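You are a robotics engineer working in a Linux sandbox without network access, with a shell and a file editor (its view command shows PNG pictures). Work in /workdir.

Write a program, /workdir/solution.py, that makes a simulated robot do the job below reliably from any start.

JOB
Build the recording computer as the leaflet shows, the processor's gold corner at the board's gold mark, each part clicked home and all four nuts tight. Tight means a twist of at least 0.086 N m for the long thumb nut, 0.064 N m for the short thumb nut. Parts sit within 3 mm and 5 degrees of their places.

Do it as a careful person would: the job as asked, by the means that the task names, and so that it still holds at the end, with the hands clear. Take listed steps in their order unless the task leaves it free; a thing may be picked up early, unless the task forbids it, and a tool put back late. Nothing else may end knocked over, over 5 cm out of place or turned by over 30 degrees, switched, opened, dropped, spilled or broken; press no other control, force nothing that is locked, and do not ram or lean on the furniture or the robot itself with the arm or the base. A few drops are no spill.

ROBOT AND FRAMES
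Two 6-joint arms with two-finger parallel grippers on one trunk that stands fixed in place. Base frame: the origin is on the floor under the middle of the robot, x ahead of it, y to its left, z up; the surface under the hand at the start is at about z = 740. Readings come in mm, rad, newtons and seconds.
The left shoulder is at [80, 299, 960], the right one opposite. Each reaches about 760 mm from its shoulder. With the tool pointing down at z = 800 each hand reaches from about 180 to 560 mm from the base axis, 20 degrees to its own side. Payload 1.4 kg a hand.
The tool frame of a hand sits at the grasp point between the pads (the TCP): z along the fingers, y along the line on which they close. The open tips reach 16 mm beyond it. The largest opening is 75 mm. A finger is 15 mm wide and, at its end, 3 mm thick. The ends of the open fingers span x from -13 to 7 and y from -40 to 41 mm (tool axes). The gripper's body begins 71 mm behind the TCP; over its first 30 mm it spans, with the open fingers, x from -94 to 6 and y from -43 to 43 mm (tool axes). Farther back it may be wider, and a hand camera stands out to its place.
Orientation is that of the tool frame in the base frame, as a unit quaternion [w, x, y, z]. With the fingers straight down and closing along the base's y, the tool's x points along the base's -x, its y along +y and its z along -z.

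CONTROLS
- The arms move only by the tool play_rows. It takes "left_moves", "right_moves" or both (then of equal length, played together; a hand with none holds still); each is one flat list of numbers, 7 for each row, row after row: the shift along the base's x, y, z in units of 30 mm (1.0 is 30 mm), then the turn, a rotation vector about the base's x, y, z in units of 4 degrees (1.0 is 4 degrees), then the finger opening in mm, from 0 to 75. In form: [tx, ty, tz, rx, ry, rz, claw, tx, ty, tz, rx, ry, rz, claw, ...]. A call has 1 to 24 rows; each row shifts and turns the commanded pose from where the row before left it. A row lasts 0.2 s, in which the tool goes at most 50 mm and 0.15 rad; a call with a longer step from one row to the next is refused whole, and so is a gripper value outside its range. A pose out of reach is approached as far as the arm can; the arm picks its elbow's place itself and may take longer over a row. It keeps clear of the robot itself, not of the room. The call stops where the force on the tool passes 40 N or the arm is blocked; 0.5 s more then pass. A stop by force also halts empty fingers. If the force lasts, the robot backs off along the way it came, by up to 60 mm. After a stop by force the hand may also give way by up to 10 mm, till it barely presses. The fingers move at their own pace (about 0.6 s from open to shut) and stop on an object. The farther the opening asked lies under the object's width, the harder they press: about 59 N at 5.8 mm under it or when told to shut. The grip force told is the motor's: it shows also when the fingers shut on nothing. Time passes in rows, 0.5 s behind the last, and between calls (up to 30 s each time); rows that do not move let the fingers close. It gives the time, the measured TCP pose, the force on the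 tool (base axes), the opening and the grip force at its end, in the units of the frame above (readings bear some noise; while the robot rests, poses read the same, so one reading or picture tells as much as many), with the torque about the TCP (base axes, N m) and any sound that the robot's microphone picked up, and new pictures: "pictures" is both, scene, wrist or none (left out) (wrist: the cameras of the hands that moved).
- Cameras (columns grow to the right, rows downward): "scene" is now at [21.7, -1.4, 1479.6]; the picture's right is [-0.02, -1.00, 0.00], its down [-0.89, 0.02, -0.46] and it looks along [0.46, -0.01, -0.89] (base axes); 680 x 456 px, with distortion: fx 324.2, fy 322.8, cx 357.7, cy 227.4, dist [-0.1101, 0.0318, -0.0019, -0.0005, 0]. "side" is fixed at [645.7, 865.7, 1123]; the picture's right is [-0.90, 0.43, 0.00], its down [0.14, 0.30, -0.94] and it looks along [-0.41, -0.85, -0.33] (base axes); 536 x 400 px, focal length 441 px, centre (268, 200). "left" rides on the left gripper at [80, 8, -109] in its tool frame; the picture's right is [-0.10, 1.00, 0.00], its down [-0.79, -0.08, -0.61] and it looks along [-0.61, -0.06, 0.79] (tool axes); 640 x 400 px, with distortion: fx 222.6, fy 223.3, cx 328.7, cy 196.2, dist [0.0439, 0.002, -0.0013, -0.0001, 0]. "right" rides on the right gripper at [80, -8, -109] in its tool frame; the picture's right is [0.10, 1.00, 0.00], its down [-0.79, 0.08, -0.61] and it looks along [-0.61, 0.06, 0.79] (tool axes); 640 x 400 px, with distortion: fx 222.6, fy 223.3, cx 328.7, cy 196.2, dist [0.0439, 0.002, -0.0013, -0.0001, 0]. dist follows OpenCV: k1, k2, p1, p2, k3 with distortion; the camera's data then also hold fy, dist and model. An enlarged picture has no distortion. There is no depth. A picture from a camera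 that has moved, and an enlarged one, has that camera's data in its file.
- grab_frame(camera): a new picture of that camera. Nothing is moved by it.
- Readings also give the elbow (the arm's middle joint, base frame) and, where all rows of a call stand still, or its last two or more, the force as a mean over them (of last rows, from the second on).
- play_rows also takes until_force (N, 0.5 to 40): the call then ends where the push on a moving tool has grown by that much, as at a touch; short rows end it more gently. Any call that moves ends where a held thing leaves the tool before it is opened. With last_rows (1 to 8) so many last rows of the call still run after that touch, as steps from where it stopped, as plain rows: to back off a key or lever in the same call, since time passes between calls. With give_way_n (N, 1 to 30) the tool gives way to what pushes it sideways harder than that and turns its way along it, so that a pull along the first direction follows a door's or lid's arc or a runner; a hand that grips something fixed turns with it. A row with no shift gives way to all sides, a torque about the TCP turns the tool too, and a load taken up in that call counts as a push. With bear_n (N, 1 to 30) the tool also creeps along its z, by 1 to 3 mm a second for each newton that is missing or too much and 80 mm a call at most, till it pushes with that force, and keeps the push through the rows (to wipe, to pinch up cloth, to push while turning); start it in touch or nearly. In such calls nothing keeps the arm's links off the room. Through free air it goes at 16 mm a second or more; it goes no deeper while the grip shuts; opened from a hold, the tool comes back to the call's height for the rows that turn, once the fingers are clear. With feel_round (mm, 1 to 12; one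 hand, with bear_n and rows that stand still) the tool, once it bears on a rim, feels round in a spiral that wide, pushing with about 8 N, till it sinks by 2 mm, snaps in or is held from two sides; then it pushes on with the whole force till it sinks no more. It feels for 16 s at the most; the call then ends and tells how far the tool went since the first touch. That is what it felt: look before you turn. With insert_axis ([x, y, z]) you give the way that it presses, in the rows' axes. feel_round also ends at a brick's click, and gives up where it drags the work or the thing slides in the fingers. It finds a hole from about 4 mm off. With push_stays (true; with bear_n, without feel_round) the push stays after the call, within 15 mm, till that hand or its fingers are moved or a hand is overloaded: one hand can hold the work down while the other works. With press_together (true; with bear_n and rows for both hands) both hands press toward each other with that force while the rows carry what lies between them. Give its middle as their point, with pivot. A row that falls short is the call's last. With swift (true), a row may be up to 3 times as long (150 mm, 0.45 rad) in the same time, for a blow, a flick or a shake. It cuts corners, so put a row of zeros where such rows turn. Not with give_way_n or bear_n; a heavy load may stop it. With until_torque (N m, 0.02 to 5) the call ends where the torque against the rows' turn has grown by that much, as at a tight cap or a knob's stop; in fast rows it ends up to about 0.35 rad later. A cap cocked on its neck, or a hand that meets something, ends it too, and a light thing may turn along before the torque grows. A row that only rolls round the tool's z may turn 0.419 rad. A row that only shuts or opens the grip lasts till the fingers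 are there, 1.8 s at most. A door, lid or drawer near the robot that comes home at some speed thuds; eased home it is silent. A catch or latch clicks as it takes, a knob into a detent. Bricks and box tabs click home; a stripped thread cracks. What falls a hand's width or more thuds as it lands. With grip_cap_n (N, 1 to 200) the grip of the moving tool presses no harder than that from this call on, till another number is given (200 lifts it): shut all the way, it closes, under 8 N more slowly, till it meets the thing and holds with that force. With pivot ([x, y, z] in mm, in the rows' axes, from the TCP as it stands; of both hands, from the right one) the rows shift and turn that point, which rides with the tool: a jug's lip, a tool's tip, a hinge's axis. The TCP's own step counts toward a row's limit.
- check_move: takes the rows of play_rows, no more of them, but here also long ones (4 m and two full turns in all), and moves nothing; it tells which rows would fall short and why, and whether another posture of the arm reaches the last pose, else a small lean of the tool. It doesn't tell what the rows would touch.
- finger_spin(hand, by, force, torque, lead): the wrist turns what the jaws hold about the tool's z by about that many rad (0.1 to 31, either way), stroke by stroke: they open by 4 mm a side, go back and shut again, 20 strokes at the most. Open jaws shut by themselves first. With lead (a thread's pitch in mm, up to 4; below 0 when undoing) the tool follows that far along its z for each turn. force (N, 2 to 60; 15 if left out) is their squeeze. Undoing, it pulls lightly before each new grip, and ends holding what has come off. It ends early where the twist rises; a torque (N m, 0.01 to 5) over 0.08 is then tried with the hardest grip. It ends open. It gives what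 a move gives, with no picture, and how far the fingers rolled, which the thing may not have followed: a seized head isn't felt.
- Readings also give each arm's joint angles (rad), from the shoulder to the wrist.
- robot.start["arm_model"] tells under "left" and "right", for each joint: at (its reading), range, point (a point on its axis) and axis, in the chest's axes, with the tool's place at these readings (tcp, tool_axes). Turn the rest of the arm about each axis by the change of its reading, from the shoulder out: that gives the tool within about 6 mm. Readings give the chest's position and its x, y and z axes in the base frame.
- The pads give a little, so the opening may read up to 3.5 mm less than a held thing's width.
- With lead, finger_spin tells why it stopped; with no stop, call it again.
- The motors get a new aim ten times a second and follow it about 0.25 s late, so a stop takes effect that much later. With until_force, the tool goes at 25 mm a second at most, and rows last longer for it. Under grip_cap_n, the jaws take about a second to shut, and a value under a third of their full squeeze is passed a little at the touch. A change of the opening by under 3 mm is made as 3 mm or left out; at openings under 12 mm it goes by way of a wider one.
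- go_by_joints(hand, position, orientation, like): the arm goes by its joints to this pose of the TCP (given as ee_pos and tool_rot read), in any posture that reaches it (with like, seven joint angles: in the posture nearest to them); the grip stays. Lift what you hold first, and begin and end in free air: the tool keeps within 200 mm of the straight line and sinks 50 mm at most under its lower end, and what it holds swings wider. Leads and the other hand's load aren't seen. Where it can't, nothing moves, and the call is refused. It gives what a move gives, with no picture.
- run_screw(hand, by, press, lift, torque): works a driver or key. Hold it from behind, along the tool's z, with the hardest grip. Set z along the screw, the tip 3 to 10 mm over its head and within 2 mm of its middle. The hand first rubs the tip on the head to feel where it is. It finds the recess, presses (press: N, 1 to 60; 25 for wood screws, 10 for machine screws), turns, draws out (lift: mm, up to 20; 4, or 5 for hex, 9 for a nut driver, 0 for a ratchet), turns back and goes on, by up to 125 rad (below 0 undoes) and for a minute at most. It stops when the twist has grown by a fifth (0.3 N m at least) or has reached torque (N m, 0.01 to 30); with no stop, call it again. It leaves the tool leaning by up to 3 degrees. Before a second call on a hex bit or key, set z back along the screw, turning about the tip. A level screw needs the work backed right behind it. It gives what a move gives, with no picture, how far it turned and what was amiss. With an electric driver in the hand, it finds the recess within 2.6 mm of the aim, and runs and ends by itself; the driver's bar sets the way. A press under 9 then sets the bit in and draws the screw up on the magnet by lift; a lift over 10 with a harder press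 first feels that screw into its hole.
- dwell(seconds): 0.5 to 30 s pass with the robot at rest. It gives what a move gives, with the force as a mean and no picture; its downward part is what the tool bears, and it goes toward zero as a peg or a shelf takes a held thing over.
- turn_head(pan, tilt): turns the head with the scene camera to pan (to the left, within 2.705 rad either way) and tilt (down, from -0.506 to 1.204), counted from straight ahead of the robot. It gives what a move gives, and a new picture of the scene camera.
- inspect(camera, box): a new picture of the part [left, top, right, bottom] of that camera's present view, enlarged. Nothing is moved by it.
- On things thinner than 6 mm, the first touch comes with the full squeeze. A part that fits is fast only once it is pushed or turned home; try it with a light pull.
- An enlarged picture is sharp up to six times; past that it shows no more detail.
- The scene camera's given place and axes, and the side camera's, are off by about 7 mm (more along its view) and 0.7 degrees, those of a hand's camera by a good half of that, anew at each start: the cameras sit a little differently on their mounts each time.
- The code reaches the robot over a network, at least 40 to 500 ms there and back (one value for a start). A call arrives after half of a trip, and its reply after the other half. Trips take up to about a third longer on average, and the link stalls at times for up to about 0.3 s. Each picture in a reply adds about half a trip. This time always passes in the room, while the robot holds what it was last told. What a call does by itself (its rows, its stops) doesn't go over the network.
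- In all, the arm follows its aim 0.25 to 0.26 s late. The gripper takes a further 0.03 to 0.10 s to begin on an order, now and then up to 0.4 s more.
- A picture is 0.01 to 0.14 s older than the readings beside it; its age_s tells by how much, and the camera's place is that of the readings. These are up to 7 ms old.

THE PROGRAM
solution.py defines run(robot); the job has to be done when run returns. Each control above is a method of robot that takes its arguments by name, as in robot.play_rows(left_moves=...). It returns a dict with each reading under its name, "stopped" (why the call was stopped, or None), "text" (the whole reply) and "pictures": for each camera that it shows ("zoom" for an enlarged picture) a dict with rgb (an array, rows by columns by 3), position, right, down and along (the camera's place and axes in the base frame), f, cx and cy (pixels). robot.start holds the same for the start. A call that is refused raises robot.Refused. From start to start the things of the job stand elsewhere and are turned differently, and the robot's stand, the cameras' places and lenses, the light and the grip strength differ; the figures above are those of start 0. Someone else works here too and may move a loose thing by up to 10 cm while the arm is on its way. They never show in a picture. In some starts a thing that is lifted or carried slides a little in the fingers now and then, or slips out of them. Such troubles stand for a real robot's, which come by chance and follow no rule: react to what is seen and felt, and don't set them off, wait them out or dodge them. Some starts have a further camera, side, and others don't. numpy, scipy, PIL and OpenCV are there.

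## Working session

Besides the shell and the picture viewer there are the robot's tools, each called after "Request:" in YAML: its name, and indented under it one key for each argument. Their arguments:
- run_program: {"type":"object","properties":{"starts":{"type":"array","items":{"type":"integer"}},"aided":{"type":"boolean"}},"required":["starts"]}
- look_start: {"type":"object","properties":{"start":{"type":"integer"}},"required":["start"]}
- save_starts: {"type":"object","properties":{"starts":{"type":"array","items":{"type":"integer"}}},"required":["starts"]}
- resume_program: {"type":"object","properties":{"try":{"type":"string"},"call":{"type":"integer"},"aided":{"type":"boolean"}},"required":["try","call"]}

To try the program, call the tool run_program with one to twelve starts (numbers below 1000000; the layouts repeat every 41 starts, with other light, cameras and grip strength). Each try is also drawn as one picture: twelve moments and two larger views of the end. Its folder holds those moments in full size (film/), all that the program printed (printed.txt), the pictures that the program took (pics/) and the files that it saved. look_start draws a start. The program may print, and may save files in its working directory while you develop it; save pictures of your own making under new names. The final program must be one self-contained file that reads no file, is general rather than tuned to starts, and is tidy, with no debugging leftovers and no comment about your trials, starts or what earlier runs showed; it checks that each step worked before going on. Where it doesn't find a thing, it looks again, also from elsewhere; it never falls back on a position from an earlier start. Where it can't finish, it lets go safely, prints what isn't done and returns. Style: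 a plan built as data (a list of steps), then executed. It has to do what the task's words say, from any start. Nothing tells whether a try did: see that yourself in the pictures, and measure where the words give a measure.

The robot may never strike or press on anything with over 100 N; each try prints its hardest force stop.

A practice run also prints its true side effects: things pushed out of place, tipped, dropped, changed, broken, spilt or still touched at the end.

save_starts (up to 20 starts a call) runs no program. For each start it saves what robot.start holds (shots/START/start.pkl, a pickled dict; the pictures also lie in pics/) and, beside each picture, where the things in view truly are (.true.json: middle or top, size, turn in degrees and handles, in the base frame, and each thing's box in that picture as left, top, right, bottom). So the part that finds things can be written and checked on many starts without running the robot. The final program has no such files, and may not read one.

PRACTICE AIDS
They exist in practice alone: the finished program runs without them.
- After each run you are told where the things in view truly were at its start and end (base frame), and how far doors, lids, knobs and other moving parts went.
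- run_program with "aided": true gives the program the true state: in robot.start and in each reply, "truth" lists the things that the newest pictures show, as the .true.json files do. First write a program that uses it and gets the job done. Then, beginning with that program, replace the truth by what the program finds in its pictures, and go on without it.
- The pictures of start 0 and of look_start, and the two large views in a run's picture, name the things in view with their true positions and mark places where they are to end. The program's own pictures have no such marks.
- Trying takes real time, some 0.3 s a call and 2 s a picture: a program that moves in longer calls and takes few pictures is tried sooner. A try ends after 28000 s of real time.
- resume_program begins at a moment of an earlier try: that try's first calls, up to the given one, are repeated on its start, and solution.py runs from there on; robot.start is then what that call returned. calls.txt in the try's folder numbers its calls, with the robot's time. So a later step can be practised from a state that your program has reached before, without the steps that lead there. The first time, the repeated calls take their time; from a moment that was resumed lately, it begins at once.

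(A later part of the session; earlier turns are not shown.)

```bash
cd /workdir; cat src/c_vision.py
```

```text
from b_models import *


# ---------------------------------------------------------------- pictures

def camera_pose(shot):
    told = axes(*unit(np.array([shot["right"], shot["down"], shot["along"]], float)))
    return at(turn(turn_of(told)), shot["position"])


class Picture:
    """An undistorted picture, the pose of the camera that took it, and the bodies that stood in its way."""

    def __init__(self, rgb, f, centre, pose, screens=()):
        self.rgb = rgb
        self.f = f
        self.centre = np.array(centre, float)
        self.pose = pose
        self.screens = list(screens)
        self.size = np.array(rgb.shape[1::-1])
        self.cache = {}

    def cut(self, points, grain=0.0):
        """The part that shows these points, made no finer than a grain in mm; None if they are out of sight."""
        if apply(inv(self.pose), points)[:, 2].min() < 10:
            return self
        pixels = self.project(points)
        low, high = (np.clip(p, 0, self.size).astype(int) for p in (pixels.min(0), pixels.max(0)))
        if (high - low).min() < 12:
            return None
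        rgb = self.rgb[low[1]:high[1], low[0]:high[0]]
        scale = min(1.0, self.grain(points).mean() / max(grain, 1e-6))
        if scale < 1:
            rgb = cv2.resize(rgb, None, fx=scale, fy=scale, interpolation=cv2.INTER_AREA)
        return Picture(rgb, self.f * scale, (self.centre - low + 0.5) * scale - 0.5, self.pose, self.screens)

    def from_above(self, xs, ys, z, cell):
        """The picture as it would be with the camera turned straight down, showing a rectangle at height z."""
        size = int((xs[1] - xs[0]) / cell), int((ys[1] - ys[0]) / cell)
        part = self.cut(np.array(list(itertools.product(xs, ys, [z]))), 0.7 * cell)
        if part is None:
            return None
        laid, valid = part.plan_view(shift(xs[0], ys[1], z) @ np.diag([cell, -cell, 1, 1]), size)
        centre = (self.eye[0] - xs[0]) / cell, (ys[1] - self.eye[1]) / cell
        view = Picture(laid, (self.eye[2] - z) / cell, centre, axes(X, -Y, -Z, self.eye), self.screens)
        view.valid = cv2.erode(valid, np.ones((5, 5)))
        return view

    def free_of(self, bodies, margin=0):
        """A mask of the pixels where none of the bodies shows."""
        mask = np.zeros(self.size[::-1], np.uint8)
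        for shape, T in bodies:
            for corners in shape.corners:
                points = apply(T, corners)
                if apply(inv(self.pose), points)[:, 2].min() > 5:
                    cv2.fillConvexPoly(mask, cv2.convexHull(self.project(points).astype(np.int32)), 1)
        return 1 - cv2.dilate(mask, np.ones((2 * margin + 1,) * 2))

    @property
    def eye(self):
        return self.pose[:3, 3]

    def project(self, points):
        p = apply(inv(self.pose), points)
        return self.f * p[..., :2] / np.maximum(p[..., 2:], 1.0) + self.centre

    def rays(self, pixels):
        p = (np.asarray(pixels, float) - self.centre) / self.f
        return np.concatenate([p, np.ones_like(p[..., :1])], -1) @ self.pose[:3, :3].T

    def on_level(self, pixels, z):
        way = self.rays(pixels)
        return self.eye + way * (z - self.eye[2]) / way[..., 2:]

    def inside(self, pixels, border=3):
        return ((pixels > border) & (pixels < self.size - 1 - border)).all(-1)

    def grain(self, points):
        """Millimetres per pixel at these points."""
        return np.maximum(apply(inv(self.pose), points)[..., 2], 1.0) / self.f

    def slopes(self, points):
        """How the pixels of points move as the points move: n x 2 x 3."""
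        p = apply(inv(self.pose), points)
        R = self.pose[:3, :3].T
        return (R[None, :2] - (p[:, :2] / p[:, 2:])[:, :, None] * R[None, 2:]) * (self.f / p[:, 2])[:, None, None]

    def smooth(self, sigma=0.7):
        if sigma not in self.cache:
            self.cache[sigma] = cv2.GaussianBlur(self.rgb.astype(np.float32), (0, 0), sigma)
        return self.cache[sigma]

    def plan_view(self, grid, size, image=None):
        """The picture laid on a plane; grid takes (column, row, 0) to the world. Also gives where it is valid."""
        K = np.array([[self.f, 0, self.centre[0]], [0, self.f, self.centre[1]], [0, 0, 1]])
        H = K @ (inv(self.pose) @ grid)[:3, [0, 1, 3]]
        laid = cv2.warpPerspective(self.rgb if image is None else image, H, size, borderMode=cv2.BORDER_REPLICATE,
                                   flags=cv2.INTER_LINEAR | cv2.WARP_INVERSE_MAP)
        full = np.pad(np.ones(self.size[::-1] - 4, np.uint8), 2)
        valid = cv2.warpPerspective(full, H, size, flags=cv2.INTER_NEAREST | cv2.WARP_INVERSE_MAP)
        ahead = H[2, 0] * np.arange(size[0]) + H[2, 1] * np.arange(size[1])[:, None] + H[2, 2] > 1
        return laid, valid & ahead


def mosaic(tiles):
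    """One picture from overlapping enlargements by the same camera."""
    f = np.median([tile.f for tile in tiles])
    spans = np.array([(np.array([[0, 0], tile.size]) - tile.centre) * f / tile.f for tile in tiles])
    low = spans.min((0, 1))
    whole = np.zeros(tuple((spans.max((0, 1)) - low)[::-1].astype(int) + 2) + (3,), np.uint8)
    filled = np.zeros(whole.shape[:2], np.uint8)
    for tile, span in zip(tiles, spans):
        (left, top), (right, bottom) = (span - low).astype(int) + [[2], [-2]]
        scale = f / tile.f
        A = np.c_[scale * np.eye(2), -scale * tile.centre - low - (left, top)]
        laid = cv2.warpAffine(tile.rgb, A, (right - left, bottom - top), flags=cv2.INTER_CUBIC)
        depth = cv2.distanceTransform(np.pad(np.ones(laid.shape[:2], np.uint8), 1), cv2.DIST_L1, 3)[1:-1, 1:-1]
        area = slice(top, bottom), slice(left, right)
        whole[area] = cv2.blendLinear(laid, whole[area], depth, filled[area].astype(np.float32))
        filled[area] = np.maximum(filled[area], np.minimum(depth, 255))
    return Picture(whole, f, -low, tiles[0].pose)


def sample(image, pixels):
    shape = pixels.shape[:-1]
    pixels = pixels.reshape(-1, 2).astype(np.float32)
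    count = len(pixels)
    pixels = np.pad(pixels, ((0, 256 - count % 256), (0, 0))).reshape(-1, 256, 2)
    values = cv2.remap(image, pixels, None, cv2.INTER_LINEAR, borderMode=cv2.BORDER_REPLICATE)
    return values.reshape((-1,) + image.shape[2:])[:count].reshape(shape + image.shape[2:])


def rigid_slopes(points, pivot):
    """How points move with a small turn about a pivot and a small shift: n x 3 x 6."""
    arms = points - pivot
    return np.concatenate([np.stack([np.cross(a, arms) for a in (X, Y, Z)], -1),
                           np.broadcast_to(np.eye(3), (len(points), 3, 3))], -1)


def spread(degrees, mm):
    """Information matrix of a pose that is known this well in each axis."""
    return np.diag(np.r_[rad(np.ones(3) * degrees), np.ones(3) * mm] ** -2.0)


def spread_in(frame, pose, degrees, mm):
    """Information matrix of a pose that is known this well about the axes and at the origin of a frame."""
    R = frame[:3, :3].T
    A = np.vstack([np.c_[R, 0 * R], R @ rigid_slopes(frame[None, :3, 3], pose[:3, 3])[0]])
    return A.T @ spread(degrees, mm) @ A


# ---------------------------------------------------------------- texture charts, by which a camera finds its pose

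def texture(rgb, sigma):
    grey = np.log(rgb.astype(np.float32).mean(2) + 12)
    fine = cv2.GaussianBlur(grey, (0, 0), sigma) - cv2.GaussianBlur(grey, (0, 0), 3.5 * sigma)
    return fine / np.sqrt(cv2.GaussianBlur(fine * fine, (0, 0), 6 * sigma) + 1e-5)


class Chart:
    """The texture of a flat surface, laid out from pictures of known pose."""

    def __init__(self, pictures, frame, xs, ys, z, cell, patch):
        self.frame = frame
        self.cell = cell
        self.half = int(patch / cell / 2)
        self.grid = shift(xs[0], ys[0], z) @ np.diag([cell, cell, 1, 1])
        self.size = int((xs[1] - xs[0]) / cell), int((ys[1] - ys[0]) / cell)
        total = np.zeros(self.size[::-1] + (4,), np.float32)
        for picture in pictures:
            laid, valid = picture.plan_view(frame @ self.grid, self.size)
            weight = cv2.distanceTransform(np.pad(valid, 1), cv2.DIST_L2, 3)[1:-1, 1:-1, None] ** 2
            total += np.dstack([laid, valid]) * weight
        self.rgb = total[..., :3] / (total[..., 3:] + 1e-6)
        self.valid = (total[..., 3] > 0).astype(np.uint8)
        self.texture = texture(self.rgb, 1.2)

    def forget(self, picture, bodies):
        """Blanks what the bodies covered in a picture."""
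        free = picture.free_of(bodies, 2)
        self.valid &= picture.plan_view(self.frame @ self.grid, self.size, free)[0]

    def points(self, cells):
        cells = np.asarray(cells, float)
        return apply(self.frame @ self.grid, np.concatenate([cells, 0 * cells[..., :1]], -1))

    def cells(self, points):
        return apply(np.linalg.inv(self.frame @ self.grid), points)[..., :2]

    def patches(self, picture, bodies, most):
        """Middles of patches of the chart that the picture should show freely and sharply."""
        h = self.half
        cells = np.mgrid[h:self.size[0] - h:h, h:self.size[1] - h:h].reshape(2, -1).T
        cells = cells[cv2.blur(self.valid.astype(np.float32), (2 * h + 1, 2 * h + 1))[cells[:, 1], cells[:, 0]] > 0.9]
        middles = self.points(cells)
        sight = middles - picture.eye
        coarse = picture.grain(middles) * norm(sight, axis=1) / np.maximum(-sight[:, 2], 1)
        cells = cells[picture.inside(picture.project(middles)) & (coarse < 4.0 * self.cell)]
        probes = self.points(cells[:, None] + 0.8 * h * np.array(list(itertools.product((-1, 0, 1), repeat=2))))
        free = picture.inside(picture.project(probes), 0).all(1)
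        cells, probes = cells[free], probes[free]
        covered = hidden(bodies + picture.screens, picture.eye, probes.reshape(-1, 3) + 0.3 * Z).reshape(-1, 9)
        cells = cells[covered.sum(1) <= 1]
        return cells[np.random.default_rng(0).permutation(len(cells))[:most]]

    def matches(self, picture, cells, reach):
        """For each patch that is found: its point, its pixel and the weights of its two directions."""
        h, r = self.half, int(reach / self.cell) + 2
        if not len(cells):
            return []
        low = cells.min(0) - h - r - 8
        size = tuple(int(v) for v in cells.max(0) + h + r + 9 - low)
        finest = np.percentile(picture.grain(self.points(cells)), 30)
        source = picture.smooth(round(max(0.3, 0.4 * self.cell / finest), 1))
        seen = texture(picture.plan_view(self.frame @ self.grid @ shift(*low), size, source)[0], 1.2)
        found = []
        for cell in cells:
            (x, y), (u, v) = cell, cell - low
            score = cv2.matchTemplate(seen[v - h - r:v + h + r + 1, u - h - r:u + h + r + 1],
                                      self.texture[y - h:y + h + 1, x - h:x + h + 1], cv2.TM_CCOEFF_NORMED)
            _, best, _, (i, j) = cv2.minMaxLoc(score)
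            if best < 0.5 or min(i, j) == 0 or max(i, j) == 2 * r:
                continue
            s = score[j - 1:j + 2, i - 1:i + 2]
            twist = (s[0, 2] + s[2, 0] - s[0, 0] - s[2, 2]) / 4
            bend = np.array([[2 * best - s[1, 0] - s[1, 2], twist], [twist, 2 * best - s[0, 1] - s[2, 1]]])
            firm, ways = np.linalg.eigh(bend)
            firm = np.maximum(firm, 1e-3)
            offset = ways @ (ways.T @ [s[1, 2] - s[1, 0], s[2, 1] - s[0, 1]] / 2 / firm)
            place = self.points(cell + [i - r, j - r] + np.clip(offset, -1, 1))
            weights = (ways * np.sqrt(firm / (1.05 - best))).T @ self.frame[:2, :2].T / self.cell
            found.append((self.points(cell), picture.project(place), 3.0 * weights))
        return found


def locate(picture, charts, bodies, reach, degrees, mm):
    """Corrects the picture's pose by the charts. Gives the number of agreeing patches and the pose's covariance."""
    guess, prior = picture.pose, spread(degrees, mm)
    agreeing, information = 0, prior
    while True:
        found = [m for chart in charts for m in chart.matches(picture, chart.patches(picture, bodies, 160), reach)]
        if len(found) < 6:
            picture.pose = guess
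            return 0, np.linalg.inv(prior)
        points, pixels, weights = (np.array(column) for column in zip(*found))

        def misfit():
            seen = picture.on_level(pixels, points[:, 2:])
            way = (seen - picture.eye) / (seen - picture.eye)[:, 2:]
            J = rigid_slopes(seen, picture.eye)
            return np.einsum("nij,nj->ni", weights, (points - seen)[:, :2]), weights @ (J - way[:, :, None] * J[:, 2:])[:, :2]

        if reach > 4:
            miss, J = misfit()
            picks = np.random.default_rng(0).integers(len(points), size=(400, 4))
            A, b = J[picks].reshape(-1, 8, 6), miss[picks].reshape(-1, 8, 1)
            steps = np.linalg.solve(A.transpose(0, 2, 1) @ A + prior, A.transpose(0, 2, 1) @ b)[..., 0]
            votes = np.exp(-((miss - np.einsum("nij,kj->kni", J, steps)) ** 2).sum(2) / 30).sum(1)
            picture.pose = nudged(picture.pose, steps[votes.argmax()])
        for scale in (5, 3, 2, 1.5, 1.5, 1.5):
            miss, J = misfit()
            trust = 1 / (1 + (miss ** 2).sum(1) / scale ** 2) ** 2
            information = np.einsum("n,nij,nik->jk", trust, J, J) + prior
            pull = np.einsum("n,nij,ni->j", trust, J, miss) + prior @ step_to(picture.pose, guess)
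            picture.pose = nudged(picture.pose, np.linalg.solve(information, pull))
        agreeing = int((trust > 0.25).sum())
        if reach <= 3:
            return agreeing, np.linalg.inv(information)
        reach = 3 if reach <= 12 else 8


# ---------------------------------------------------------------- fitting shapes to the edges in pictures

def contrast(change, level):
    """Strength of a change of colour; a change of hue counts more than one of light."""
    change = change / (level + 20)
    light = change.mean(-1, keepdims=True)
    return np.sqrt(light[..., 0] ** 2 + 4 * ((change - light) ** 2).sum(-1))


def visible_edges(picture, shape, pose, bodies):
    """Indices into the shape's outline, points, directions and weights of the edges that the picture should show."""
    rows = shape.outline(apply(inv(pose), picture.eye))
    points, tangents = apply(pose, rows[:, :3]), rows[:, 3:6] @ pose[:3, :3].T
    keep = np.flatnonzero(picture.inside(picture.project(points))
                          & (abs((tangents * unit(points - picture.eye)).sum(1)) < 0.95))
    keep = keep[~hidden([(shape, pose)], picture.eye, points[keep])]
    keep = keep[~hidden(bodies, picture.eye, points[keep])]
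    keep = keep[~hidden(picture.screens, picture.eye, points[keep], 0.5)]
    return keep, points[keep], tangents[keep], rows[keep, 7]


def edge_offsets(picture, points, tangents, reach):
    """For each edge point: the way across it, how far off (mm) the likeliest edge in the picture lies, how clear it is."""
    grain = picture.grain(points)
    slopes = picture.slopes(points)
    along = unit(np.einsum("nij,nj->ni", slopes, tangents))
    across = along[:, ::-1] * [-1, 1]
    span = np.clip(reach / grain, 2.0, 40.0)
    steps = np.linspace(-1, 1, 25 if span.max() < 10 else 61)
    gap = (span * (steps[1] - steps[0]))[:, None]
    pixels = picture.project(points)[:, None] + across[:, None] * (span[:, None] * steps)[..., None]
    image = picture.smooth()
    before, after = (sum(sample(image, pixels + (0.7 * s * across + t * along)[:, None]) for t in (-2, 0, 2)) / 3
                     for s in (-1, 1))
    strength = contrast(after - before, (before + after).mean(1, keepdims=True) / 2)
    left, middle, right = strength[:, :-2], strength[:, 1:-1], strength[:, 2:]
    clear = middle ** 2 / (middle ** 2 + 0.07 ** 2) * ((middle >= left) & (middle >= right))
    best = (clear * middle ** 0.3 * np.exp(-1.2 * steps[1:-1] ** 2)).argmax(1)[:, None]
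    left, middle, right, clear = (np.take_along_axis(a, best, 1) for a in (left, middle, right, clear))
    fine = np.clip((right - left) / (2 * np.maximum(2 * middle - left - right, 1e-6)), -1, 1)
    offsets = (span[:, None] * steps[best + 1] + fine * gap)[:, 0]
    return np.einsum("ni,nij->nj", across, slopes) * grain[:, None], offsets * grain, clear[:, 0]


def fit(shape, pose, pictures, bodies, prior, reaches=(3, 1.5, 0.8), guess=None):
    """Moves a shape onto its edges. Gives the pose, the share of its edges that were found, and the information."""
    guess = pose if guess is None else guess
    share, information = 0.0, prior
    for reach in reaches:
        seen = [(p, *visible_edges(p, shape, pose, bodies)[1:]) for p in pictures]
        seen = [(p, apply(inv(pose), points), tangents, weights) for p, points, tangents, weights in seen if len(points) > 3]
        if not seen:
            return pose, 0.0, prior
        for _ in range(3):
            columns = []
            for picture, local, tangents, weights in seen:
                points = apply(pose, local)
                ways, offsets, clear = edge_offsets(picture, points, tangents, reach)
                J = np.einsum("ni,nij->nj", ways, rigid_slopes(points, pose[:3, 3]))
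                columns.append((J, offsets, clear, weights, picture.grain(points) + 0.15))
            J, offsets, clear, weights, grain = (np.concatenate(c) for c in zip(*columns))
            step = np.zeros(6)
            for scale in (0.8, 0.5, 0.3, 0.3):
                scale = np.maximum(scale * reach, 0.7 * grain)
                trust = weights * clear / (1 + ((offsets - J @ step) / scale) ** 2) ** 2 / (grain + 0.3 * scale) ** 2
                information = J.T @ (J * trust[:, None]) + prior
                step = np.linalg.solve(information, J.T @ (trust * offsets) + prior @ step_to(pose, guess))
            pose = nudged(pose, step)
            share = (weights * clear * np.exp(-((offsets - J @ step) / (1.3 * grain)) ** 2)).sum() / weights.sum()
    return pose, share, information


# ---------------------------------------------------------------- searching for shapes

HUES = {"red": (-8, 26, 0.35), "orange": (-53, 15, 0.5), "gold": (-82, 16, 0.5), "green": (186, 28, 0.17),
        "blue": (130, 26, 0.38), "purple": (67, 25, 0.35)}


def chroma(rgb):
    light = np.log(rgb.astype(np.float32) + 4)
    return light[..., ::2] - light[..., 1:2]


def likeness(rgb, wood, colour):
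    """From 0 to 1: how much each pixel has a colour, given the chroma of the wood as this camera sees it."""
    a, b = np.moveaxis(chroma(rgb) - np.float32(wood), -1, 0)
    if colour == "grey":
        return np.clip((0.77 * b - 0.64 * a - 0.07) / 0.1, 0, 1) * np.clip((0.3 - np.hypot(a + 0.2, b - 0.25)) / 0.08, 0, 1)
    hue, width, least = HUES[colour]
    off = abs((np.degrees(np.arctan2(b - 0.14, a + 0.12)) - hue + 180) % 360 - 180)
    return np.clip((width - off) / 5 + 0.5, 0, 1) * np.clip((np.hypot(a + 0.12, b - 0.14) - least) / 0.1, 0, 1)


def edge_field(picture, blur):
    """At each pixel, how clearly an edge runs nearby, as a vector at twice the edge's angle."""
    image = picture.smooth(0.8)
    level = image.mean(2, keepdims=True) + 20
    changes = [cv2.Sobel(image, -1, dx, 1 - dx) / level / 4 for dx in (1, 0)]
    gx, gy = (np.dstack([g.mean(2), 2 * (g - g.mean(2, keepdims=True))]) for g in changes)
    xx, yy, xy = (gx * gx).sum(2), (gy * gy).sum(2), (gx * gy).sum(2)
    field = np.dstack([yy - xx, -2 * xy]) / (xx + yy + 0.13 ** 2)[..., None]
    field = cv2.GaussianBlur(field, (0, 0), blur) * max(1.0, 1.1 * blur)
    return field / np.maximum(norm(field, axis=2, keepdims=True), 1)


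def hunt(picture, wood, shape, poses, radius, cell, bodies):
    """Slides the shape, in each of the poses, over the table by up to a radius. Gives (score, pose), best first."""
    middle, size = shape.ball()
    x, y, z = apply(poses[0], middle)
    half = int(size * norm(picture.eye - (x, y, z)) / (picture.eye[2] - z) / cell) + 3
    reach = (half + 0.5) * cell + radius
    view = picture.from_above(pm(reach, x), pm(reach, y), z, cell)
    if view is None:
        return []
    layers = np.dstack([edge_field(view, 1.0)] + [likeness(view.smooth(), wood, colour) for colour in shape.spots])
    layers = (layers * (view.valid * view.free_of(bodies + view.screens))[..., None]).astype(np.float32)
    corner = view.project([x, y, z]) - half
    found = []
    for pose in poses:
        stamp = np.zeros((2 * half + 1, 2 * half + 1, layers.shape[2]), np.float32)

        def mark(points, layer, values):
            u, v = np.clip(np.round(view.project(points) - corner), 0, 2 * half).astype(int).T
            np.add.at(stamp, (v, u, layer), values)

        eye = apply(inv(pose), view.eye)
        rows = shape.outline(eye)
        rows = rows[~shape.hides(eye, rows[:, :3])]
        points = apply(pose, rows[:, :3])
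        along = unit(view.project(points + rows[:, 3:6] @ pose[:3, :3].T) - view.project(points))
        weights = rows[:, 6] / rows[:, 6].sum()
        mark(points, 0, weights * (along[:, 0] ** 2 - along[:, 1] ** 2))
        mark(points, 1, weights * 2 * along[:, 0] * along[:, 1])
        for layer, spots in enumerate(shape.spots.values(), 2):
            spots = spots[~shape.hides(eye, spots)]
            mark(apply(pose, spots), layer, 0.5 / len(shape.spots) / max(len(spots), 1))
        _, score, _, place = cv2.minMaxLoc(cv2.matchTemplate(layers, stamp, cv2.TM_CCORR))
        found.append((score, shift(*(place - corner) * [cell, -cell]) @ pose))
    return sorted(found, key=lambda entry: -entry[0])


def recognise(pictures, shape, pose, bodies, prior):
    """Tries many poses that the prior allows and fits the likeliest. Gives the best and the share of its edges found."""
    steps = np.random.default_rng(0).normal(size=(4000, 6)) @ np.linalg.cholesky(np.linalg.inv(prior)).T
    turns = Rotation.from_rotvec(steps[:, :3]).as_matrix().transpose(0, 2, 1)
    scores, tracks = np.zeros(len(steps)), []
    for picture in pictures:
        _, points, tangents, weights = visible_edges(picture, shape, pose, bodies)
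        if len(points) < 8:
            continue
        along = unit(np.einsum("nij,nj->ni", picture.slopes(points), tangents))
        stamp = np.c_[along[:, 0] ** 2 - along[:, 1] ** 2, 2 * along[:, 0] * along[:, 1]] * weights[:, None]
        skip = 1 + len(points) // 160
        grain = picture.grain(points).mean()
        field = edge_field(picture, round(max(0.5 / grain, 1.0), 1))
        pixels = np.concatenate([picture.project((points[::skip] - pose[:3, 3]) @ turns[k] + pose[:3, 3] + steps[k, None, 3:])
                                 .astype(np.float32) for k in np.split(np.arange(len(steps)), 8)])
        scores += skip * (sample(field, pixels) * stamp[::skip]).sum((1, 2))
        tracks.append(pixels[:, ::4] * np.float32(grain))
    if not tracks:
        return pose, 0.0
    tries, tracks = [], np.concatenate(tracks, 1)
    for _ in range(4):
        best = scores.argmax()
        tries.append(fit(shape, nudged(pose, steps[best]), pictures, bodies, prior, (1.6, 0.8), pose)[:2])
        scores[abs(tracks - tracks[best]).max((1, 2)) < 1.5] = -np.inf
    return max(tries, key=lambda entry: entry[1] - 0.004 * step_to(pose, entry[0]) @ prior @ step_to(pose, entry[0]))


def colour_share(picture, wood, shape, pose, bodies):
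    """How well the picture shows the shape's colours where they should be."""
    shares = []
    for colour, spots in shape.spots.items():
        points = apply(pose, spots)
        points = points[picture.inside(picture.project(points))]
        points = points[~hidden([(shape, pose)] + bodies + picture.screens, picture.eye, points)]
        if len(points) > 2:
            shares.append(likeness(sample(picture.smooth(), picture.project(points)), wood, colour).mean())
    return np.mean(shares) if shares else 0.5
```

```bash
cd /workdir; cat src/d_finding.py src/devlog.py src/e_arm.py
```

```text
from c_vision import *

AREA = (130, 780), (-660, 720)
SEARCH_ORDER = [SOUND, MEMORY, CHIP_COOLER, FAN, GRAPHICS, HEAT_SINK, PROCESSOR, DRIVE, SHORT_NUT, LONG_NUT]
NEIGHBOURS = {(MEMORY, MEMORY): [(-32, 0, 20), (32, 0, 20)], (DRIVE, DRIVE): [(35, 0, 50), (-35, 0, 50)],
              (PROCESSOR, DRIVE): [(52, 0, 29), (87, 0, 29)]}


# ---------------------------------------------------------------- finding things in the head's picture

@dataclass(eq=False)
class Thing:
    kind: Kind
    pose: np.ndarray
    rest: Rest
    score: float = 0.0
    eye: np.ndarray = None      # from where it was last seen
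    seat: np.ndarray = None     # its pose in the frame, once it is built in

    @property
    def body(self):
        return self.kind.shape, self.pose

    @property
    def middle(self):
        return apply(self.pose, self.kind.shape.ball()[0])

    def surround(self, margin, pose=None):
        """Corners of a box round it."""
        points = apply(self.pose if pose is None else pose, self.kind.shape.wire)
        return np.array(list(itertools.product(*zip(points.min(0) - margin, points.max(0) + margin))))

    def settled(self):
        """Its pose, put exactly into its rest."""
        T = about(self.middle, swing(self.pose[:3, :3] @ self.rest.down, -Z)) @ self.pose
        return shift(z=TABLE + self.rest.height - apply(T, self.kind.shape.wire)[:, 2].min()) @ T

    def slack(self, degrees, mm):
        """How firmly it is taken to stay in its rest, and within so much of its place on the table."""
        level = np.r_[self.pose[:3, :3] @ self.rest.level / rad(0.2), 0, 0, 0]
        return spread([self.rest.degrees, self.rest.degrees, degrees], [mm, mm, self.rest.mm]) + np.outer(level, level)


class Finder:
    """Finds things of known kinds in one picture of the table."""

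    def __init__(self, picture, bodies, ghosts=()):
        self.picture = picture
        self.bodies = list(bodies)
        self.ghosts = list(ghosts)
        self.view = picture.from_above(*AREA, TABLE, 2.0)
        bare = (self.view.valid * self.view.free_of(self.bodies + picture.screens))[60:-60, 60:260] > 0
        self.wood = np.median(chroma(self.view.rgb[60:-60, 60:260][bare if bare.any() else ~bare]), 0)
        field = edge_field(self.view, 0.5)
        self.corners = cv2.GaussianBlur(norm(field, axis=2), (0, 0), 3) - norm(cv2.GaussianBlur(field, (0, 0), 3), axis=2)

    def peaks(self, evidence, blur, gap, least, count):
        """Places on the table where the evidence peaks, apart from what is known already."""
        evidence = evidence * self.view.valid * self.view.free_of(self.bodies + self.view.screens, 2)
        evidence = cv2.GaussianBlur(evidence.astype(np.float32), (0, 0), blur / 2)
        places = []
        while len(places) < count and evidence.max() > least:
            place = cv2.minMaxLoc(evidence)[3]
            cv2.circle(evidence, place, int(gap / 2), 0, -1)
            places.append(self.view.on_level(np.array(place), TABLE))
        return places

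    def seeds(self, kind):
        """Where to look for a kind: first by its colour, then wherever there are corners."""
        size = kind.shape.ball()[1]
        places = []
        if kind.colour:
            evidence = likeness(self.view.smooth(), self.wood, kind.colour) * (self.corners if kind.colour == "grey" else 1)
            places = self.peaks(evidence, 0.3 * size, 0.9 * size, 0.01, 4)
        return places + self.peaks(self.corners, max(3.0, 0.15 * size), 0.9 * size, 0.04, 3 if places else 12)

    def refine(self, thing, reach):
        """Fits a thing to the picture and scores it."""
        shape, guess = thing.kind.shape, thing.settled()
        for grain, reaches in ((reach / 3.5, (reach, reach / 2)), (0, (1.6, 0.9))):
            part = self.picture.cut(thing.surround(2 * reach), grain)
            if part is None:
                return thing
            thing.pose, share, _ = fit(shape, thing.pose, [part], self.bodies, thing.slack(20, 10), reaches, guess)
        colour = colour_share(part, self.wood, shape, thing.pose, self.bodies)
        telling = thing.kind.colour or (thing.kind is LONG_NUT and abs(thing.rest.down[2]) < 0.9)
        thing.score = share * (0.5 + 0.5 * colour if telling else 1.0) - 0.04 * thing.rest.rare
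        return thing

    def near(self, kind, seed, radius, rests):
        """The best match of a kind within a radius of a place on the table."""
        middle, size = kind.shape.ball()
        cell = float(np.clip(size / 28, 1.0, 4.0))
        tries = []
        for rest in rests:
            folds = (kind.folds or 1000) if abs(rest.down[2]) > 0.99 else 1
            yaws = np.linspace(0, 2 * PI / folds, int(np.ceil(2.6 * size / cell / folds)), endpoint=False)
            poses = [kind.resting(rest, yaw) for yaw in yaws]
            x, y, _ = self.view.on_level(self.view.project(seed), apply(poses[0], middle)[2])
            found = hunt(self.picture, self.wood, kind.shape, [shift(x, y) @ T for T in poses], radius, cell, self.bodies)
            others = [entry for entry in found if apart(entry[1], found[0][1])[1] > 40]
            tries += [(score, Thing(kind, pose, rest, eye=self.picture.eye)) for score, pose in found[:1] + others[:1]]
        tries.sort(key=lambda entry: -entry[0])
        things = [self.refine(thing, 2.2 * cell) for score, thing in tries[:4] if score > 0.7 * tries[0][0]]
        taken = [apply(T, middle) for shape, T in self.bodies + self.ghosts if shape is kind.shape]
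        things = [thing for thing in things if all(norm(thing.middle - place) > 14 for place in taken)]
        return max(things, key=lambda thing: thing.score, default=None)

    def find(self, kind, hints=(), radius=None, least=0.46):
        """The best match of a kind, or None; it looks at the hinted places first. It counts as known from then on."""
        seeds = list(hints) + ([] if radius else self.seeds(kind))
        best = None
        for rare, seed in itertools.product((False, True), seeds):
            rests = [rest for rest in kind.rests if rest.rare == rare]
            thing = self.near(kind, seed, radius or 0.5 * kind.shape.ball()[1] + 14, rests)
            if thing and thing.score > (best.score if best else least):
                best = thing
            if best and best.score > 0.58:
                break
        if best:
            self.bodies.append(best.body)
        return best

    def behind(self, point):
        """The place on the table that the camera sees behind a point."""
        return self.view.on_level(self.view.project(point), TABLE)

    def parts(self, wanted, former=()):
        """Looks for one part of each kind listed, first where such parts were before or may stand in a row."""
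        found = []
        for kind in sorted(wanted, key=SEARCH_ORDER.index):
            hints = [apply(thing.pose, place) for thing in found for place in NEIGHBOURS.get((thing.kind, kind), ())]
            hints = [thing.middle for thing in former if thing.kind is kind] + hints
            hints = [self.behind(point) for point in hints if all(norm(point - t.middle) > 15 for t in found)]
            thing = self.find(kind, hints)
            found += [thing] if thing else []
        return found

    def furniture(self, frame, parts, former=()):
        """The racks, from the parts that stand in them or else from the picture, and the pin board."""
        found = []
        x, y, _ = frame.middle
        for kind, owners, seed in ((MEMORY_RACK, {MEMORY: (0, 0, 0)}, (x + 100, y + 300)),
                                   (STAND, {PROCESSOR: (35, 0, 0)}, (x + 120, y - 350)),
                                   (CARD_RACK, {GRAPHICS: (97, -30, 0), SOUND: (97, 30, 0)}, (x - 100, y + 330)),
                                   (PIN_BOARD, {}, (x - 130, y - 330))):
            standing = [thing for thing in parts if thing.kind in owners and thing.rest is thing.kind.rests[0]]
            thing = next((thing for thing in former if thing.kind is kind), None)
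            if standing and not (thing and self.refine(thing, 2).score > 0.25):
                place = np.mean([apply(thing.pose, owners[thing.kind]) for thing in standing], 0)
                thing = Thing(kind, flat(*place[:2], yaw_of(standing[0].pose)), kind.rests[0])
            elif not standing:
                thing = self.find(kind, [thing.middle if thing else np.r_[seed, TABLE]], 120 if thing else 190, 0.25) or thing
            found += [thing] if thing else []
        return found
"""dev only: logging hooks, stripped by the build"""
import os,sys,time,numpy as np
sys.path.insert(0,'/workdir/dev')
inrun='/runs/' in os.getcwd()
state={'n':0,'rig':None,'truth':{}}
def LOG(*a):
    if inrun:
        r=state['rig']; np.set_printoptions(precision=1,suppress=True,linewidth=200)
        a=[str(x).replace('np.float64','') for x in a if x is not None and not (isinstance(x,str) and not x)]
        with open('log.txt','a') as f: f.write(' '.join(a+(['@%d/%.0f cpu%.0f'%(r.robot.n,r.readings['time'],time.process_time())] if r and not a[0].startswith('  ') else []))+'\n')
def ST(A,B):
    from a_geometry import step_to
    s=step_to(A,B); return '[%.1f %.1f %.1f|%.1f %.1f %.1f]'%tuple(np.r_[np.degrees(s[:3]),s[3:]])
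def SHOT(picture,bodies,name):
    if inrun and picture is not None:
        import hook,cv2
        r=state['rig']; state['n']+=1
        cv2.imwrite('o%04d_%d%s.jpg'%(r.robot.n,state['n']%10,name),hook.draw(picture,bodies)[...,::-1],[cv2.IMWRITE_JPEG_QUALITY,85])
def MARK(job,name):
    if inrun:
        import hook; hook.checkpoint(job,state['rig']); LOG('=====',name)
def RESUME(robot,make,plan):
    import hook
    spy=hook.Spy(robot); got=hook.restore(spy)
    worker,left=(got[0],[plan[k] for k in got[1]]) if got else (make(spy),list(plan))
    state['rig']=worker.rig
    return worker,left
from d_finding import *


# ---------------------------------------------------------------- kinematics

UPPER_ARM, FOREARM, ELBOW_BEND, WRIST = 264.0, 252.24, 0.2402, 74.0
WRIST_TO_TOOL = np.array([44.0, 0.0, 166.3])
LOWEST = np.array([-2.583, -1.535, 0.035, -1.535, 0.035, -2.059])
HIGHEST = np.array([3.019, 2.059, 3.054, 1.535, 3.106, 2.059])
GIVE = rad([0.14, 0.14, 0.27, 3.7, 3.7, 3.7])       # how far a joint yields to 1 N m
PLAY = rad(0.12)                                    # half the backlash of a joint
TRAIL = np.r_[rad([3] * 3), [20] * 3]               # the most that a command is corrected
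HAND_CORNERS = np.array([(x, y, z) for x, half, z in ((0, 40, 14), (0, 44, -30), (8, 44, -70), (-50, 44, -50), (-96, 44, -70),
                                                      (100, 26, -120)) for y in (-half, 0, half)])


def joint_places(side, q):
    """Shoulder, elbow and the two wrist points."""
    angles = np.array([q[1], q[1] + q[2] - ELBOW_BEND, q[1] + q[2] + q[3]])
    lengths = np.array([UPPER_ARM, FOREARM, WRIST])
    out, up = (np.r_[0, np.cumsum(lengths * part(angles))] for part in (np.sin, np.cos))
    return np.c_[60 + (20 + out) * np.cos(q[0]), side * ((20 + out) * np.sin(q[0]) - 300), 960 + up]


def tool_pose(side, q):
    T = turn(Z * side * q[0]) @ turn(Y * (q[1] + q[2] + q[3])) @ turn(X * side * (q[4] - PI / 2)) @ turn(Z * side * q[5])
    return at(T, joint_places(side, q)[3] + T[:3, :3] @ WRIST_TO_TOOL)


def joints_for(side, T):
    """The joint angles for tool poses; the arm is stretched for those out of reach."""
    x, y, z = np.moveaxis(T[..., :3, 3] - T[..., :3, :3] @ WRIST_TO_TOOL - (60, -300 * side, 960), -1, 0)
    yaw = np.arctan2(y, x)
    c, s = np.cos(yaw)[..., None], np.sin(yaw)[..., None]
    ahead, aside = c * T[..., 0, :3] + s * T[..., 1, :3], c * T[..., 1, :3] - s * T[..., 0, :3]
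    pitch = np.arctan2(ahead[..., 2], T[..., 2, 2]) % (2 * PI)
    out, up = np.hypot(x, y) - 20 - WRIST * np.sin(pitch), z - WRIST * np.cos(pitch)
    cosine = (out * out + up * up - UPPER_ARM ** 2 - FOREARM ** 2) / (2 * UPPER_ARM * FOREARM)
    bend = np.arccos(np.clip(cosine, -1, 1))
    lift = np.arctan2(out, up) - np.arctan2(FOREARM * np.sin(bend), UPPER_ARM + FOREARM * np.cos(bend))
    return np.stack([side * yaw, lift, bend + ELBOW_BEND, pitch - lift - bend - ELBOW_BEND,
                     PI / 2 - side * np.arcsin(np.clip(aside[..., 2], -1, 1)), side * np.arctan2(aside[..., 0], aside[..., 1])], -1)


def room_of(q):
    """How far joint angles are from the limits and the singular poses, even if the arm has to stretch a few mm more."""
    half = (q[..., 2] - ELBOW_BEND) / 2
    stretch = half - np.arccos(np.minimum(np.cos(half) + 0.007, 1))
    return np.min([np.minimum(q - LOWEST, HIGHEST - q).min(-1), HIGHEST[3] - q[..., 3] - stretch,
                   1.2 - abs(q[..., 4] - PI / 2), 1.4 * half - 0.105], axis=0)


def fold(side, q, T):
    """The gap (mm) between the hand and its own upper arm."""
    out = np.stack([np.cos(q[..., :1]), side * np.sin(q[..., :1]), 0 * q[..., :1]], -1)
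    along = out * np.sin(q[..., 1, None, None]) + Z * np.cos(q[..., 1, None, None])
    points = HAND_CORNERS @ np.swapaxes(T[..., :3, :3], -1, -2) + T[..., None, :3, 3] - (60, -300 * side, 960) - 20 * out
    return norm(points - along * np.clip((points * along).sum(-1, keepdims=True), -60, UPPER_ARM), axis=-1).min(-1) - 45


def gravity(side, q):
    """The torque (N m) of the arm's own weight at each joint."""
    places, T = joint_places(side, q), tool_pose(side, q)
    centres = np.vstack([(places[:3] + places[1:]) / 2, places[3], apply(T, (-42, 0, -95))])
    weights = 0.00981 * np.array([1.47, 0.98, 0.47, 0.4, 0.9])
    pitch = np.array([-side * np.sin(q[0]), np.cos(q[0]), 0])
    hinges = [pitch, pitch, pitch, side * np.cross(pitch, unit(places[3] - places[2])), side * T[:3, 2]]
    levers = [weights[k:] @ (centres[k:] - places[min(k, 3)]) for k in range(5)]
    return np.r_[0, (np.cross(levers, -Z) * hinges).sum(1)]


class Calibration:
    """A Kalman filter on how the true pose of a tool differs from the pose that is read.

    Its state holds six values each for the arm's base, the joints' offsets, their sag, the tool,
    and a rest in each joint that is forgotten as the arm moves on.
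    """
    MEAN = np.r_[np.zeros(12), rad([0.03, 0.03, 0.08, 0.5, 0.7, 0.5]), np.zeros(12)]
    SPREAD = np.r_[rad([1] * 3), [9] * 3, rad([2.5] * 6), rad([0.01, 0.03, 0.06, 0.3, 0.3, 0.1]),
                   rad([0.5] * 3), [1.5] * 3, rad([0.12] * 6)]

    def __init__(self, side, q):
        self.side = side
        self.q = q
        self.heading = np.zeros(6)
        self.state = self.MEAN.copy()
        self.cover = np.diag(self.SPREAD ** 2)

    def slip(self, q, state, torques=0):
        """True joint angles less those read, while the joints push on something with these torques."""
        offset, sag, _, rest = state[6:].reshape(4, 6)
        load = gravity(self.side, q) - torques
        lean = np.tanh(load / 0.08)
        return offset + sag * load + PLAY * (lean - (1 - abs(lean)) * self.heading) + rest

    def true_pose(self, state=None, q=None):
        """The true pose of the tool when these joint angles are read."""
        state, q = self.state if state is None else state, self.q if q is None else q
        middle = tool_pose(self.side, q + self.slip(q, state))
        return nudged(np.eye(4), state[:6]) @ middle @ nudged(np.eye(4), state[18:24])

    def bare_joints(self, T):
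        return joints_for(self.side, inv(nudged(np.eye(4), self.state[:6])) @ T @ inv(nudged(np.eye(4), self.state[18:24])))

    def joints(self, T, torques=0):
        """The joint angles that are read when the tool truly is at T."""
        q = self.bare_joints(T)
        return q - self.slip(q, self.state, torques)

    def room(self, T):
        """The room that the joints have left when the tool truly is at these poses."""
        bare = self.bare_joints(T)
        read = bare - self.state[6:12] - self.state[12:18] * (0, 8, 5.5, 0, 0, 0)
        wrist = T[..., :3, 3] - T[..., :3, :3] @ WRIST_TO_TOOL
        room = np.array(np.min([room_of(read), room_of(bare), (wrist[..., 0] - 100) / 400], axis=0))
        bent = (room > 0) & (bare[..., 2] > 2.1)
        room[bent] = np.minimum(room[bent], fold(self.side, bare[bent], T[bent]) / 200)
        return room[()]

    def moved(self, q):
        change, self.q = q - self.q, q
        self.heading = np.clip(self.heading + change / PLAY, -1, 1)
        keep = np.r_[np.ones(24), np.full(6, np.exp(-norm(change) / 0.8 - min(5 * norm(change), 0.02)))]
        self.state *= keep
        self.cover = self.cover * np.outer(keep, keep) + np.diag((1 - keep ** 2) * self.SPREAD ** 2)

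    def slopes(self, state, mount):
        here = self.true_pose(state) @ mount
        steps = np.diag(1e-3 * self.SPREAD)
        return np.array([step_to(here, self.true_pose(state + step) @ mount) for step in steps]).T / steps.diagonal()

    def doubt(self, mount):
        """How many mm a point of the hand may be from where it is taken to be."""
        J = self.slopes(self.state, mount)[3:]
        return float(np.sqrt(np.trace(J @ self.cover @ J.T)))

    def observe(self, mount, seen, cover):
        """Takes in where a point of the hand was seen; False if that is too unlikely."""
        state = self.state
        for _ in range(2):
            J = self.slopes(state, mount)
            miss = step_to(self.true_pose(state) @ mount, seen) + J @ (state - self.state)
            total = J @ self.cover @ J.T + cover
            gain = np.linalg.solve(total, J @ self.cover).T
            state = self.state + gain @ miss
        if miss @ np.linalg.solve(total, miss) > 150:
            return False
        self.state, self.cover = state, self.cover - gain @ total @ gain.T
        return True


# ---------------------------------------------------------------- an arm

def between(A, B, mm, angle):
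    """Poses on the straight way from A to B, in steps no longer than given."""
    step = step_to(A, B)
    count = max(1, math.ceil(norm(step[3:]) / mm), math.ceil(norm(step[:3]) / angle))
    return [nudged(A, step * k / count) for k in range(1, count + 1)]


class Arm:
    """One arm, moved and read in true poses."""

    def __init__(self, rig, hand):
        self.rig = rig
        self.hand = hand
        self.side = HANDS[hand]
        self.command = self.reading
        self.trail = np.zeros(6)
        self.opening = 75.0
        self.lens = rig.lenses[hand]
        self.mount = inv(self.reading) @ self.lens.pose
        self.calibration = Calibration(self.side, joints_for(self.side, self.reading))
        self.held = None
        self.hold = None            # the held thing's pose in the tool's frame
        self.grasped = None         # the hold as it was taken, by how many degrees that may be off, and the opening then

    def read(self, name):
        return np.array(self.rig.readings[f"{self.hand}_{name}"], float)

    @property
    def reading(self):
        return at(turn(Rotation.from_quat(np.roll(self.read("tool_rot"), -1)).as_rotvec()), self.read("ee_pos"))

    @property
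    def width(self):
        return float(self.read("grip_width"))

    @property
    def pose(self):
        return self.calibration.true_pose()

    @property
    def doubt(self):
        return self.calibration.doubt(self.mount @ shift(z=250))

    def bodies(self, T, opening=None):
        """The hand and the forearm with the tool at a pose."""
        opening = max(self.opening, self.width) if opening is None else opening
        _, elbow, wrist, _ = joint_places(self.side, self.calibration.bare_joints(T))
        return hand_bodies(T, opening) + [(FOREARM_SHAPE, at(swing(Z, elbow - wrist), wrist))]

    def update(self):
        self.calibration.moved(joints_for(self.side, self.reading))
        if self.held:
            self.held.pose = self.pose @ self.hold

    def play(self, commands, opening=None, **options):
        """Plays one row for each commanded pose. Gives the last reply."""
        self.opening = self.opening if opening is None else float(np.clip(opening, 0, 75))
        commands = [T for A, B in zip([self.command] + commands, commands) for T in between(A, B, 48, 0.147)]
        for first in range(0, len(commands), 24):
            path = [self.command] + commands[first:first + 24]
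            steps = [step_to(A, B) for A, B in zip(path, path[1:])]
            rows = [float(v) for step in steps for v in (*step[3:] / 30, *step[:3] / rad(4), self.opening)]
            reply = self.rig.call("play_rows", **{self.hand + "_moves": rows}, **options)
            self.command = path[-1]
            if "lies on the row" in reply["text"]:
                path = [T for A, B in zip(path, path[1:]) for T in between(A, B, 0.3, 0.005)]
                self.command = min(path, key=lambda T: sum(apart(T, self.reading)))
            elif reply["stopped"] or "out of reach" in reply["text"] and sum(apart(self.command, self.reading)) > 4:
                self.command, reply["stopped"] = self.reading, reply["stopped"] or "out of reach"
            if reply["stopped"]:
                break
        return reply

    def command_for(self, T, force=0):
        """The command under which the tool truly is at a pose while the plug of the held part pushes with a force."""
        torques = 0
        if np.any(force):
            q, plug = self.calibration.bare_joints(T), apply(self.hold, self.held.kind.plug)
            places = np.array([apply(tool_pose(self.side, q + step), plug) for step in 1e-3 * np.eye(7, 6)])
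            torques = (places[:6] - places[6]) @ force
        return nudged(tool_pose(self.side, self.calibration.joints(T, torques) + GIVE * torques), self.trail)

    def follow(self, poses, opening=None, **options):
        """Goes through true poses, a row for each."""
        return self.play([self.command_for(T) for T in poses], opening, **options)

    def go(self, T, pace=12.0, opening=None, **options):
        """Goes straight to a pose at so many mm a row."""
        return self.follow(between(self.pose, T, pace, pace / 250), opening, **options)

    def settle(self, T, mm):
        """Corrects the command until the tool rests within about so many mm of a pose."""
        for count in range(9):
            miss = step_to(self.pose, T)
            if max(norm(miss[3:] * (1, 1, 0.6)), 70 * norm(miss[:3])) < mm + 0.05 * count:
                break
            self.trail = np.clip(self.trail + np.clip(0.6 * miss, -TRAIL / 5, TRAIL / 5), -TRAIL, TRAIL)
            if self.follow([T])["stopped"] or norm(self.read("force")) > 22:
                self.trail = np.zeros(6)
                break

    def grip(self, opening, force=200):
        return self.play([self.command], opening, grip_cap_n=force)

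    def has_hold(self):
        """Whether the held thing is still between the pads."""
        return abs(self.width - self.grasped[2]) < max(1.5, 0.1 * self.grasped[2]) and self.width > 0.2 * self.grasped[2]

    def picture(self, box, tool=None):
        """An enlarged picture by the hand's camera, with the tool at its own pose unless one is given."""
        shot, tool = self.rig.inspect(self.hand, box), self.pose if tool is None else tool
        return Picture(shot["rgb"], shot["f"], (shot["cx"], shot["cy"]), tool @ self.mount, finger_bodies(tool, self.width))

    def close_up(self, points, tool=None):
        tool = self.pose if tool is None else tool
        return self.picture(self.lens.box(apply(inv(tool @ self.mount), points), 4), tool)

    def find_mount(self):
        """Finds the camera's place on the hand from the outline of the fingers."""
        views = []
        for opening in (40, 75):
            self.grip(opening)
            picture = self.picture(self.lens.box(apply(inv(self.mount), [(0, -52, 0), (0, 52, 0)]), 0))
            picture.pose, picture.screens = self.mount, []
            views.append((finger_outline(self.width), picture))
        tries = []
        for x, y in itertools.product((-8, -4, 0, 4, 8), (-6, -2, 2, 6)):
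            T, total = shift(x, y), 0.0
            for reaches, (shape, picture) in zip(((3, 1.5), (1.5,), (1.5,)), views + views[:1]):
                T, share, _ = fit(shape, T, [picture], [], spread(0.4, 5), reaches, np.eye(4))
                total += share
            tries.append((total, T))
        total, T = max(tries, key=lambda entry: entry[0])
        prior, guess = spread(0.25, 5), np.eye(4)
        for shape, picture in views:
            T, share, prior = fit(shape, T, [picture], [], prior, (0.8, 0.5), guess)
            guess = T
        self.mount = inv(T) @ self.mount
        return share


class Lens:
    """Where points fall in the plain view of a camera."""

    def __init__(self, shot):
        self.pose = camera_pose(shot)
        self.size = np.array(shot["rgb"].shape[1::-1])
        self.matrix = np.array([[shot["f"], 0, shot["cx"]], [0, shot.get("fy", shot["f"]), shot["cy"]], [0, 0, 1]])
        self.dist = np.array(shot.get("dist", np.zeros(5)), float)

    def pixels(self, points):
        """Pixels of points that are given in the camera's own frame."""
        points = np.array(points, float)
        points[:, 2] = np.maximum(points[:, 2], norm(points[:, :2], axis=1) / 1.8 + 1)
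        return cv2.projectPoints(points, np.zeros(3), np.zeros(3), self.matrix, self.dist)[0][:, 0]

    def box(self, points, margin):
        """The smallest box, shaped like the whole view, that shows these points."""
        pixels = np.clip(self.pixels(points), 0, self.size)
        half = self.size * np.clip(((np.ptp(pixels, axis=0) + 2 * margin) / self.size).max(), 1 / 6, 1) / 2
        middle = np.clip((pixels.min(0) + pixels.max(0)) / 2, half, self.size - half)
        return [int(round(v)) for v in np.r_[middle - half, middle + half]]


class Rig:
    """The robot's controls, its newest readings and its two arms."""

    def __init__(self, robot):
        self.robot = robot
        self.readings = {key: value for key, value in robot.start.items() if key != "pictures"}
        self.lenses = {name: Lens(shot) for name, shot in robot.start["pictures"].items()}
        self.arms = [Arm(self, hand) for hand in HANDS]
        self.sounds = ""

    def ask(self, control, **arguments):
        try:
            reply = getattr(self.robot, control)(**arguments)
        except self.robot.Refused as refusal:
            raise Trouble(f"{control} was refused: {refusal}") from refusal
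        self.sounds += "".join(line for line in reply["text"].splitlines() if line.startswith("heard"))
        return reply

    def call(self, control, **arguments):
        reply = self.ask(control, **arguments)
        self.readings.update({key: value for key, value in reply.items() if key != "pictures"})
        for arm in self.arms:
            arm.update()
        return reply

    def inspect(self, camera, box):
        return self.ask("inspect", camera=camera, box=box)["pictures"]["zoom"]
```

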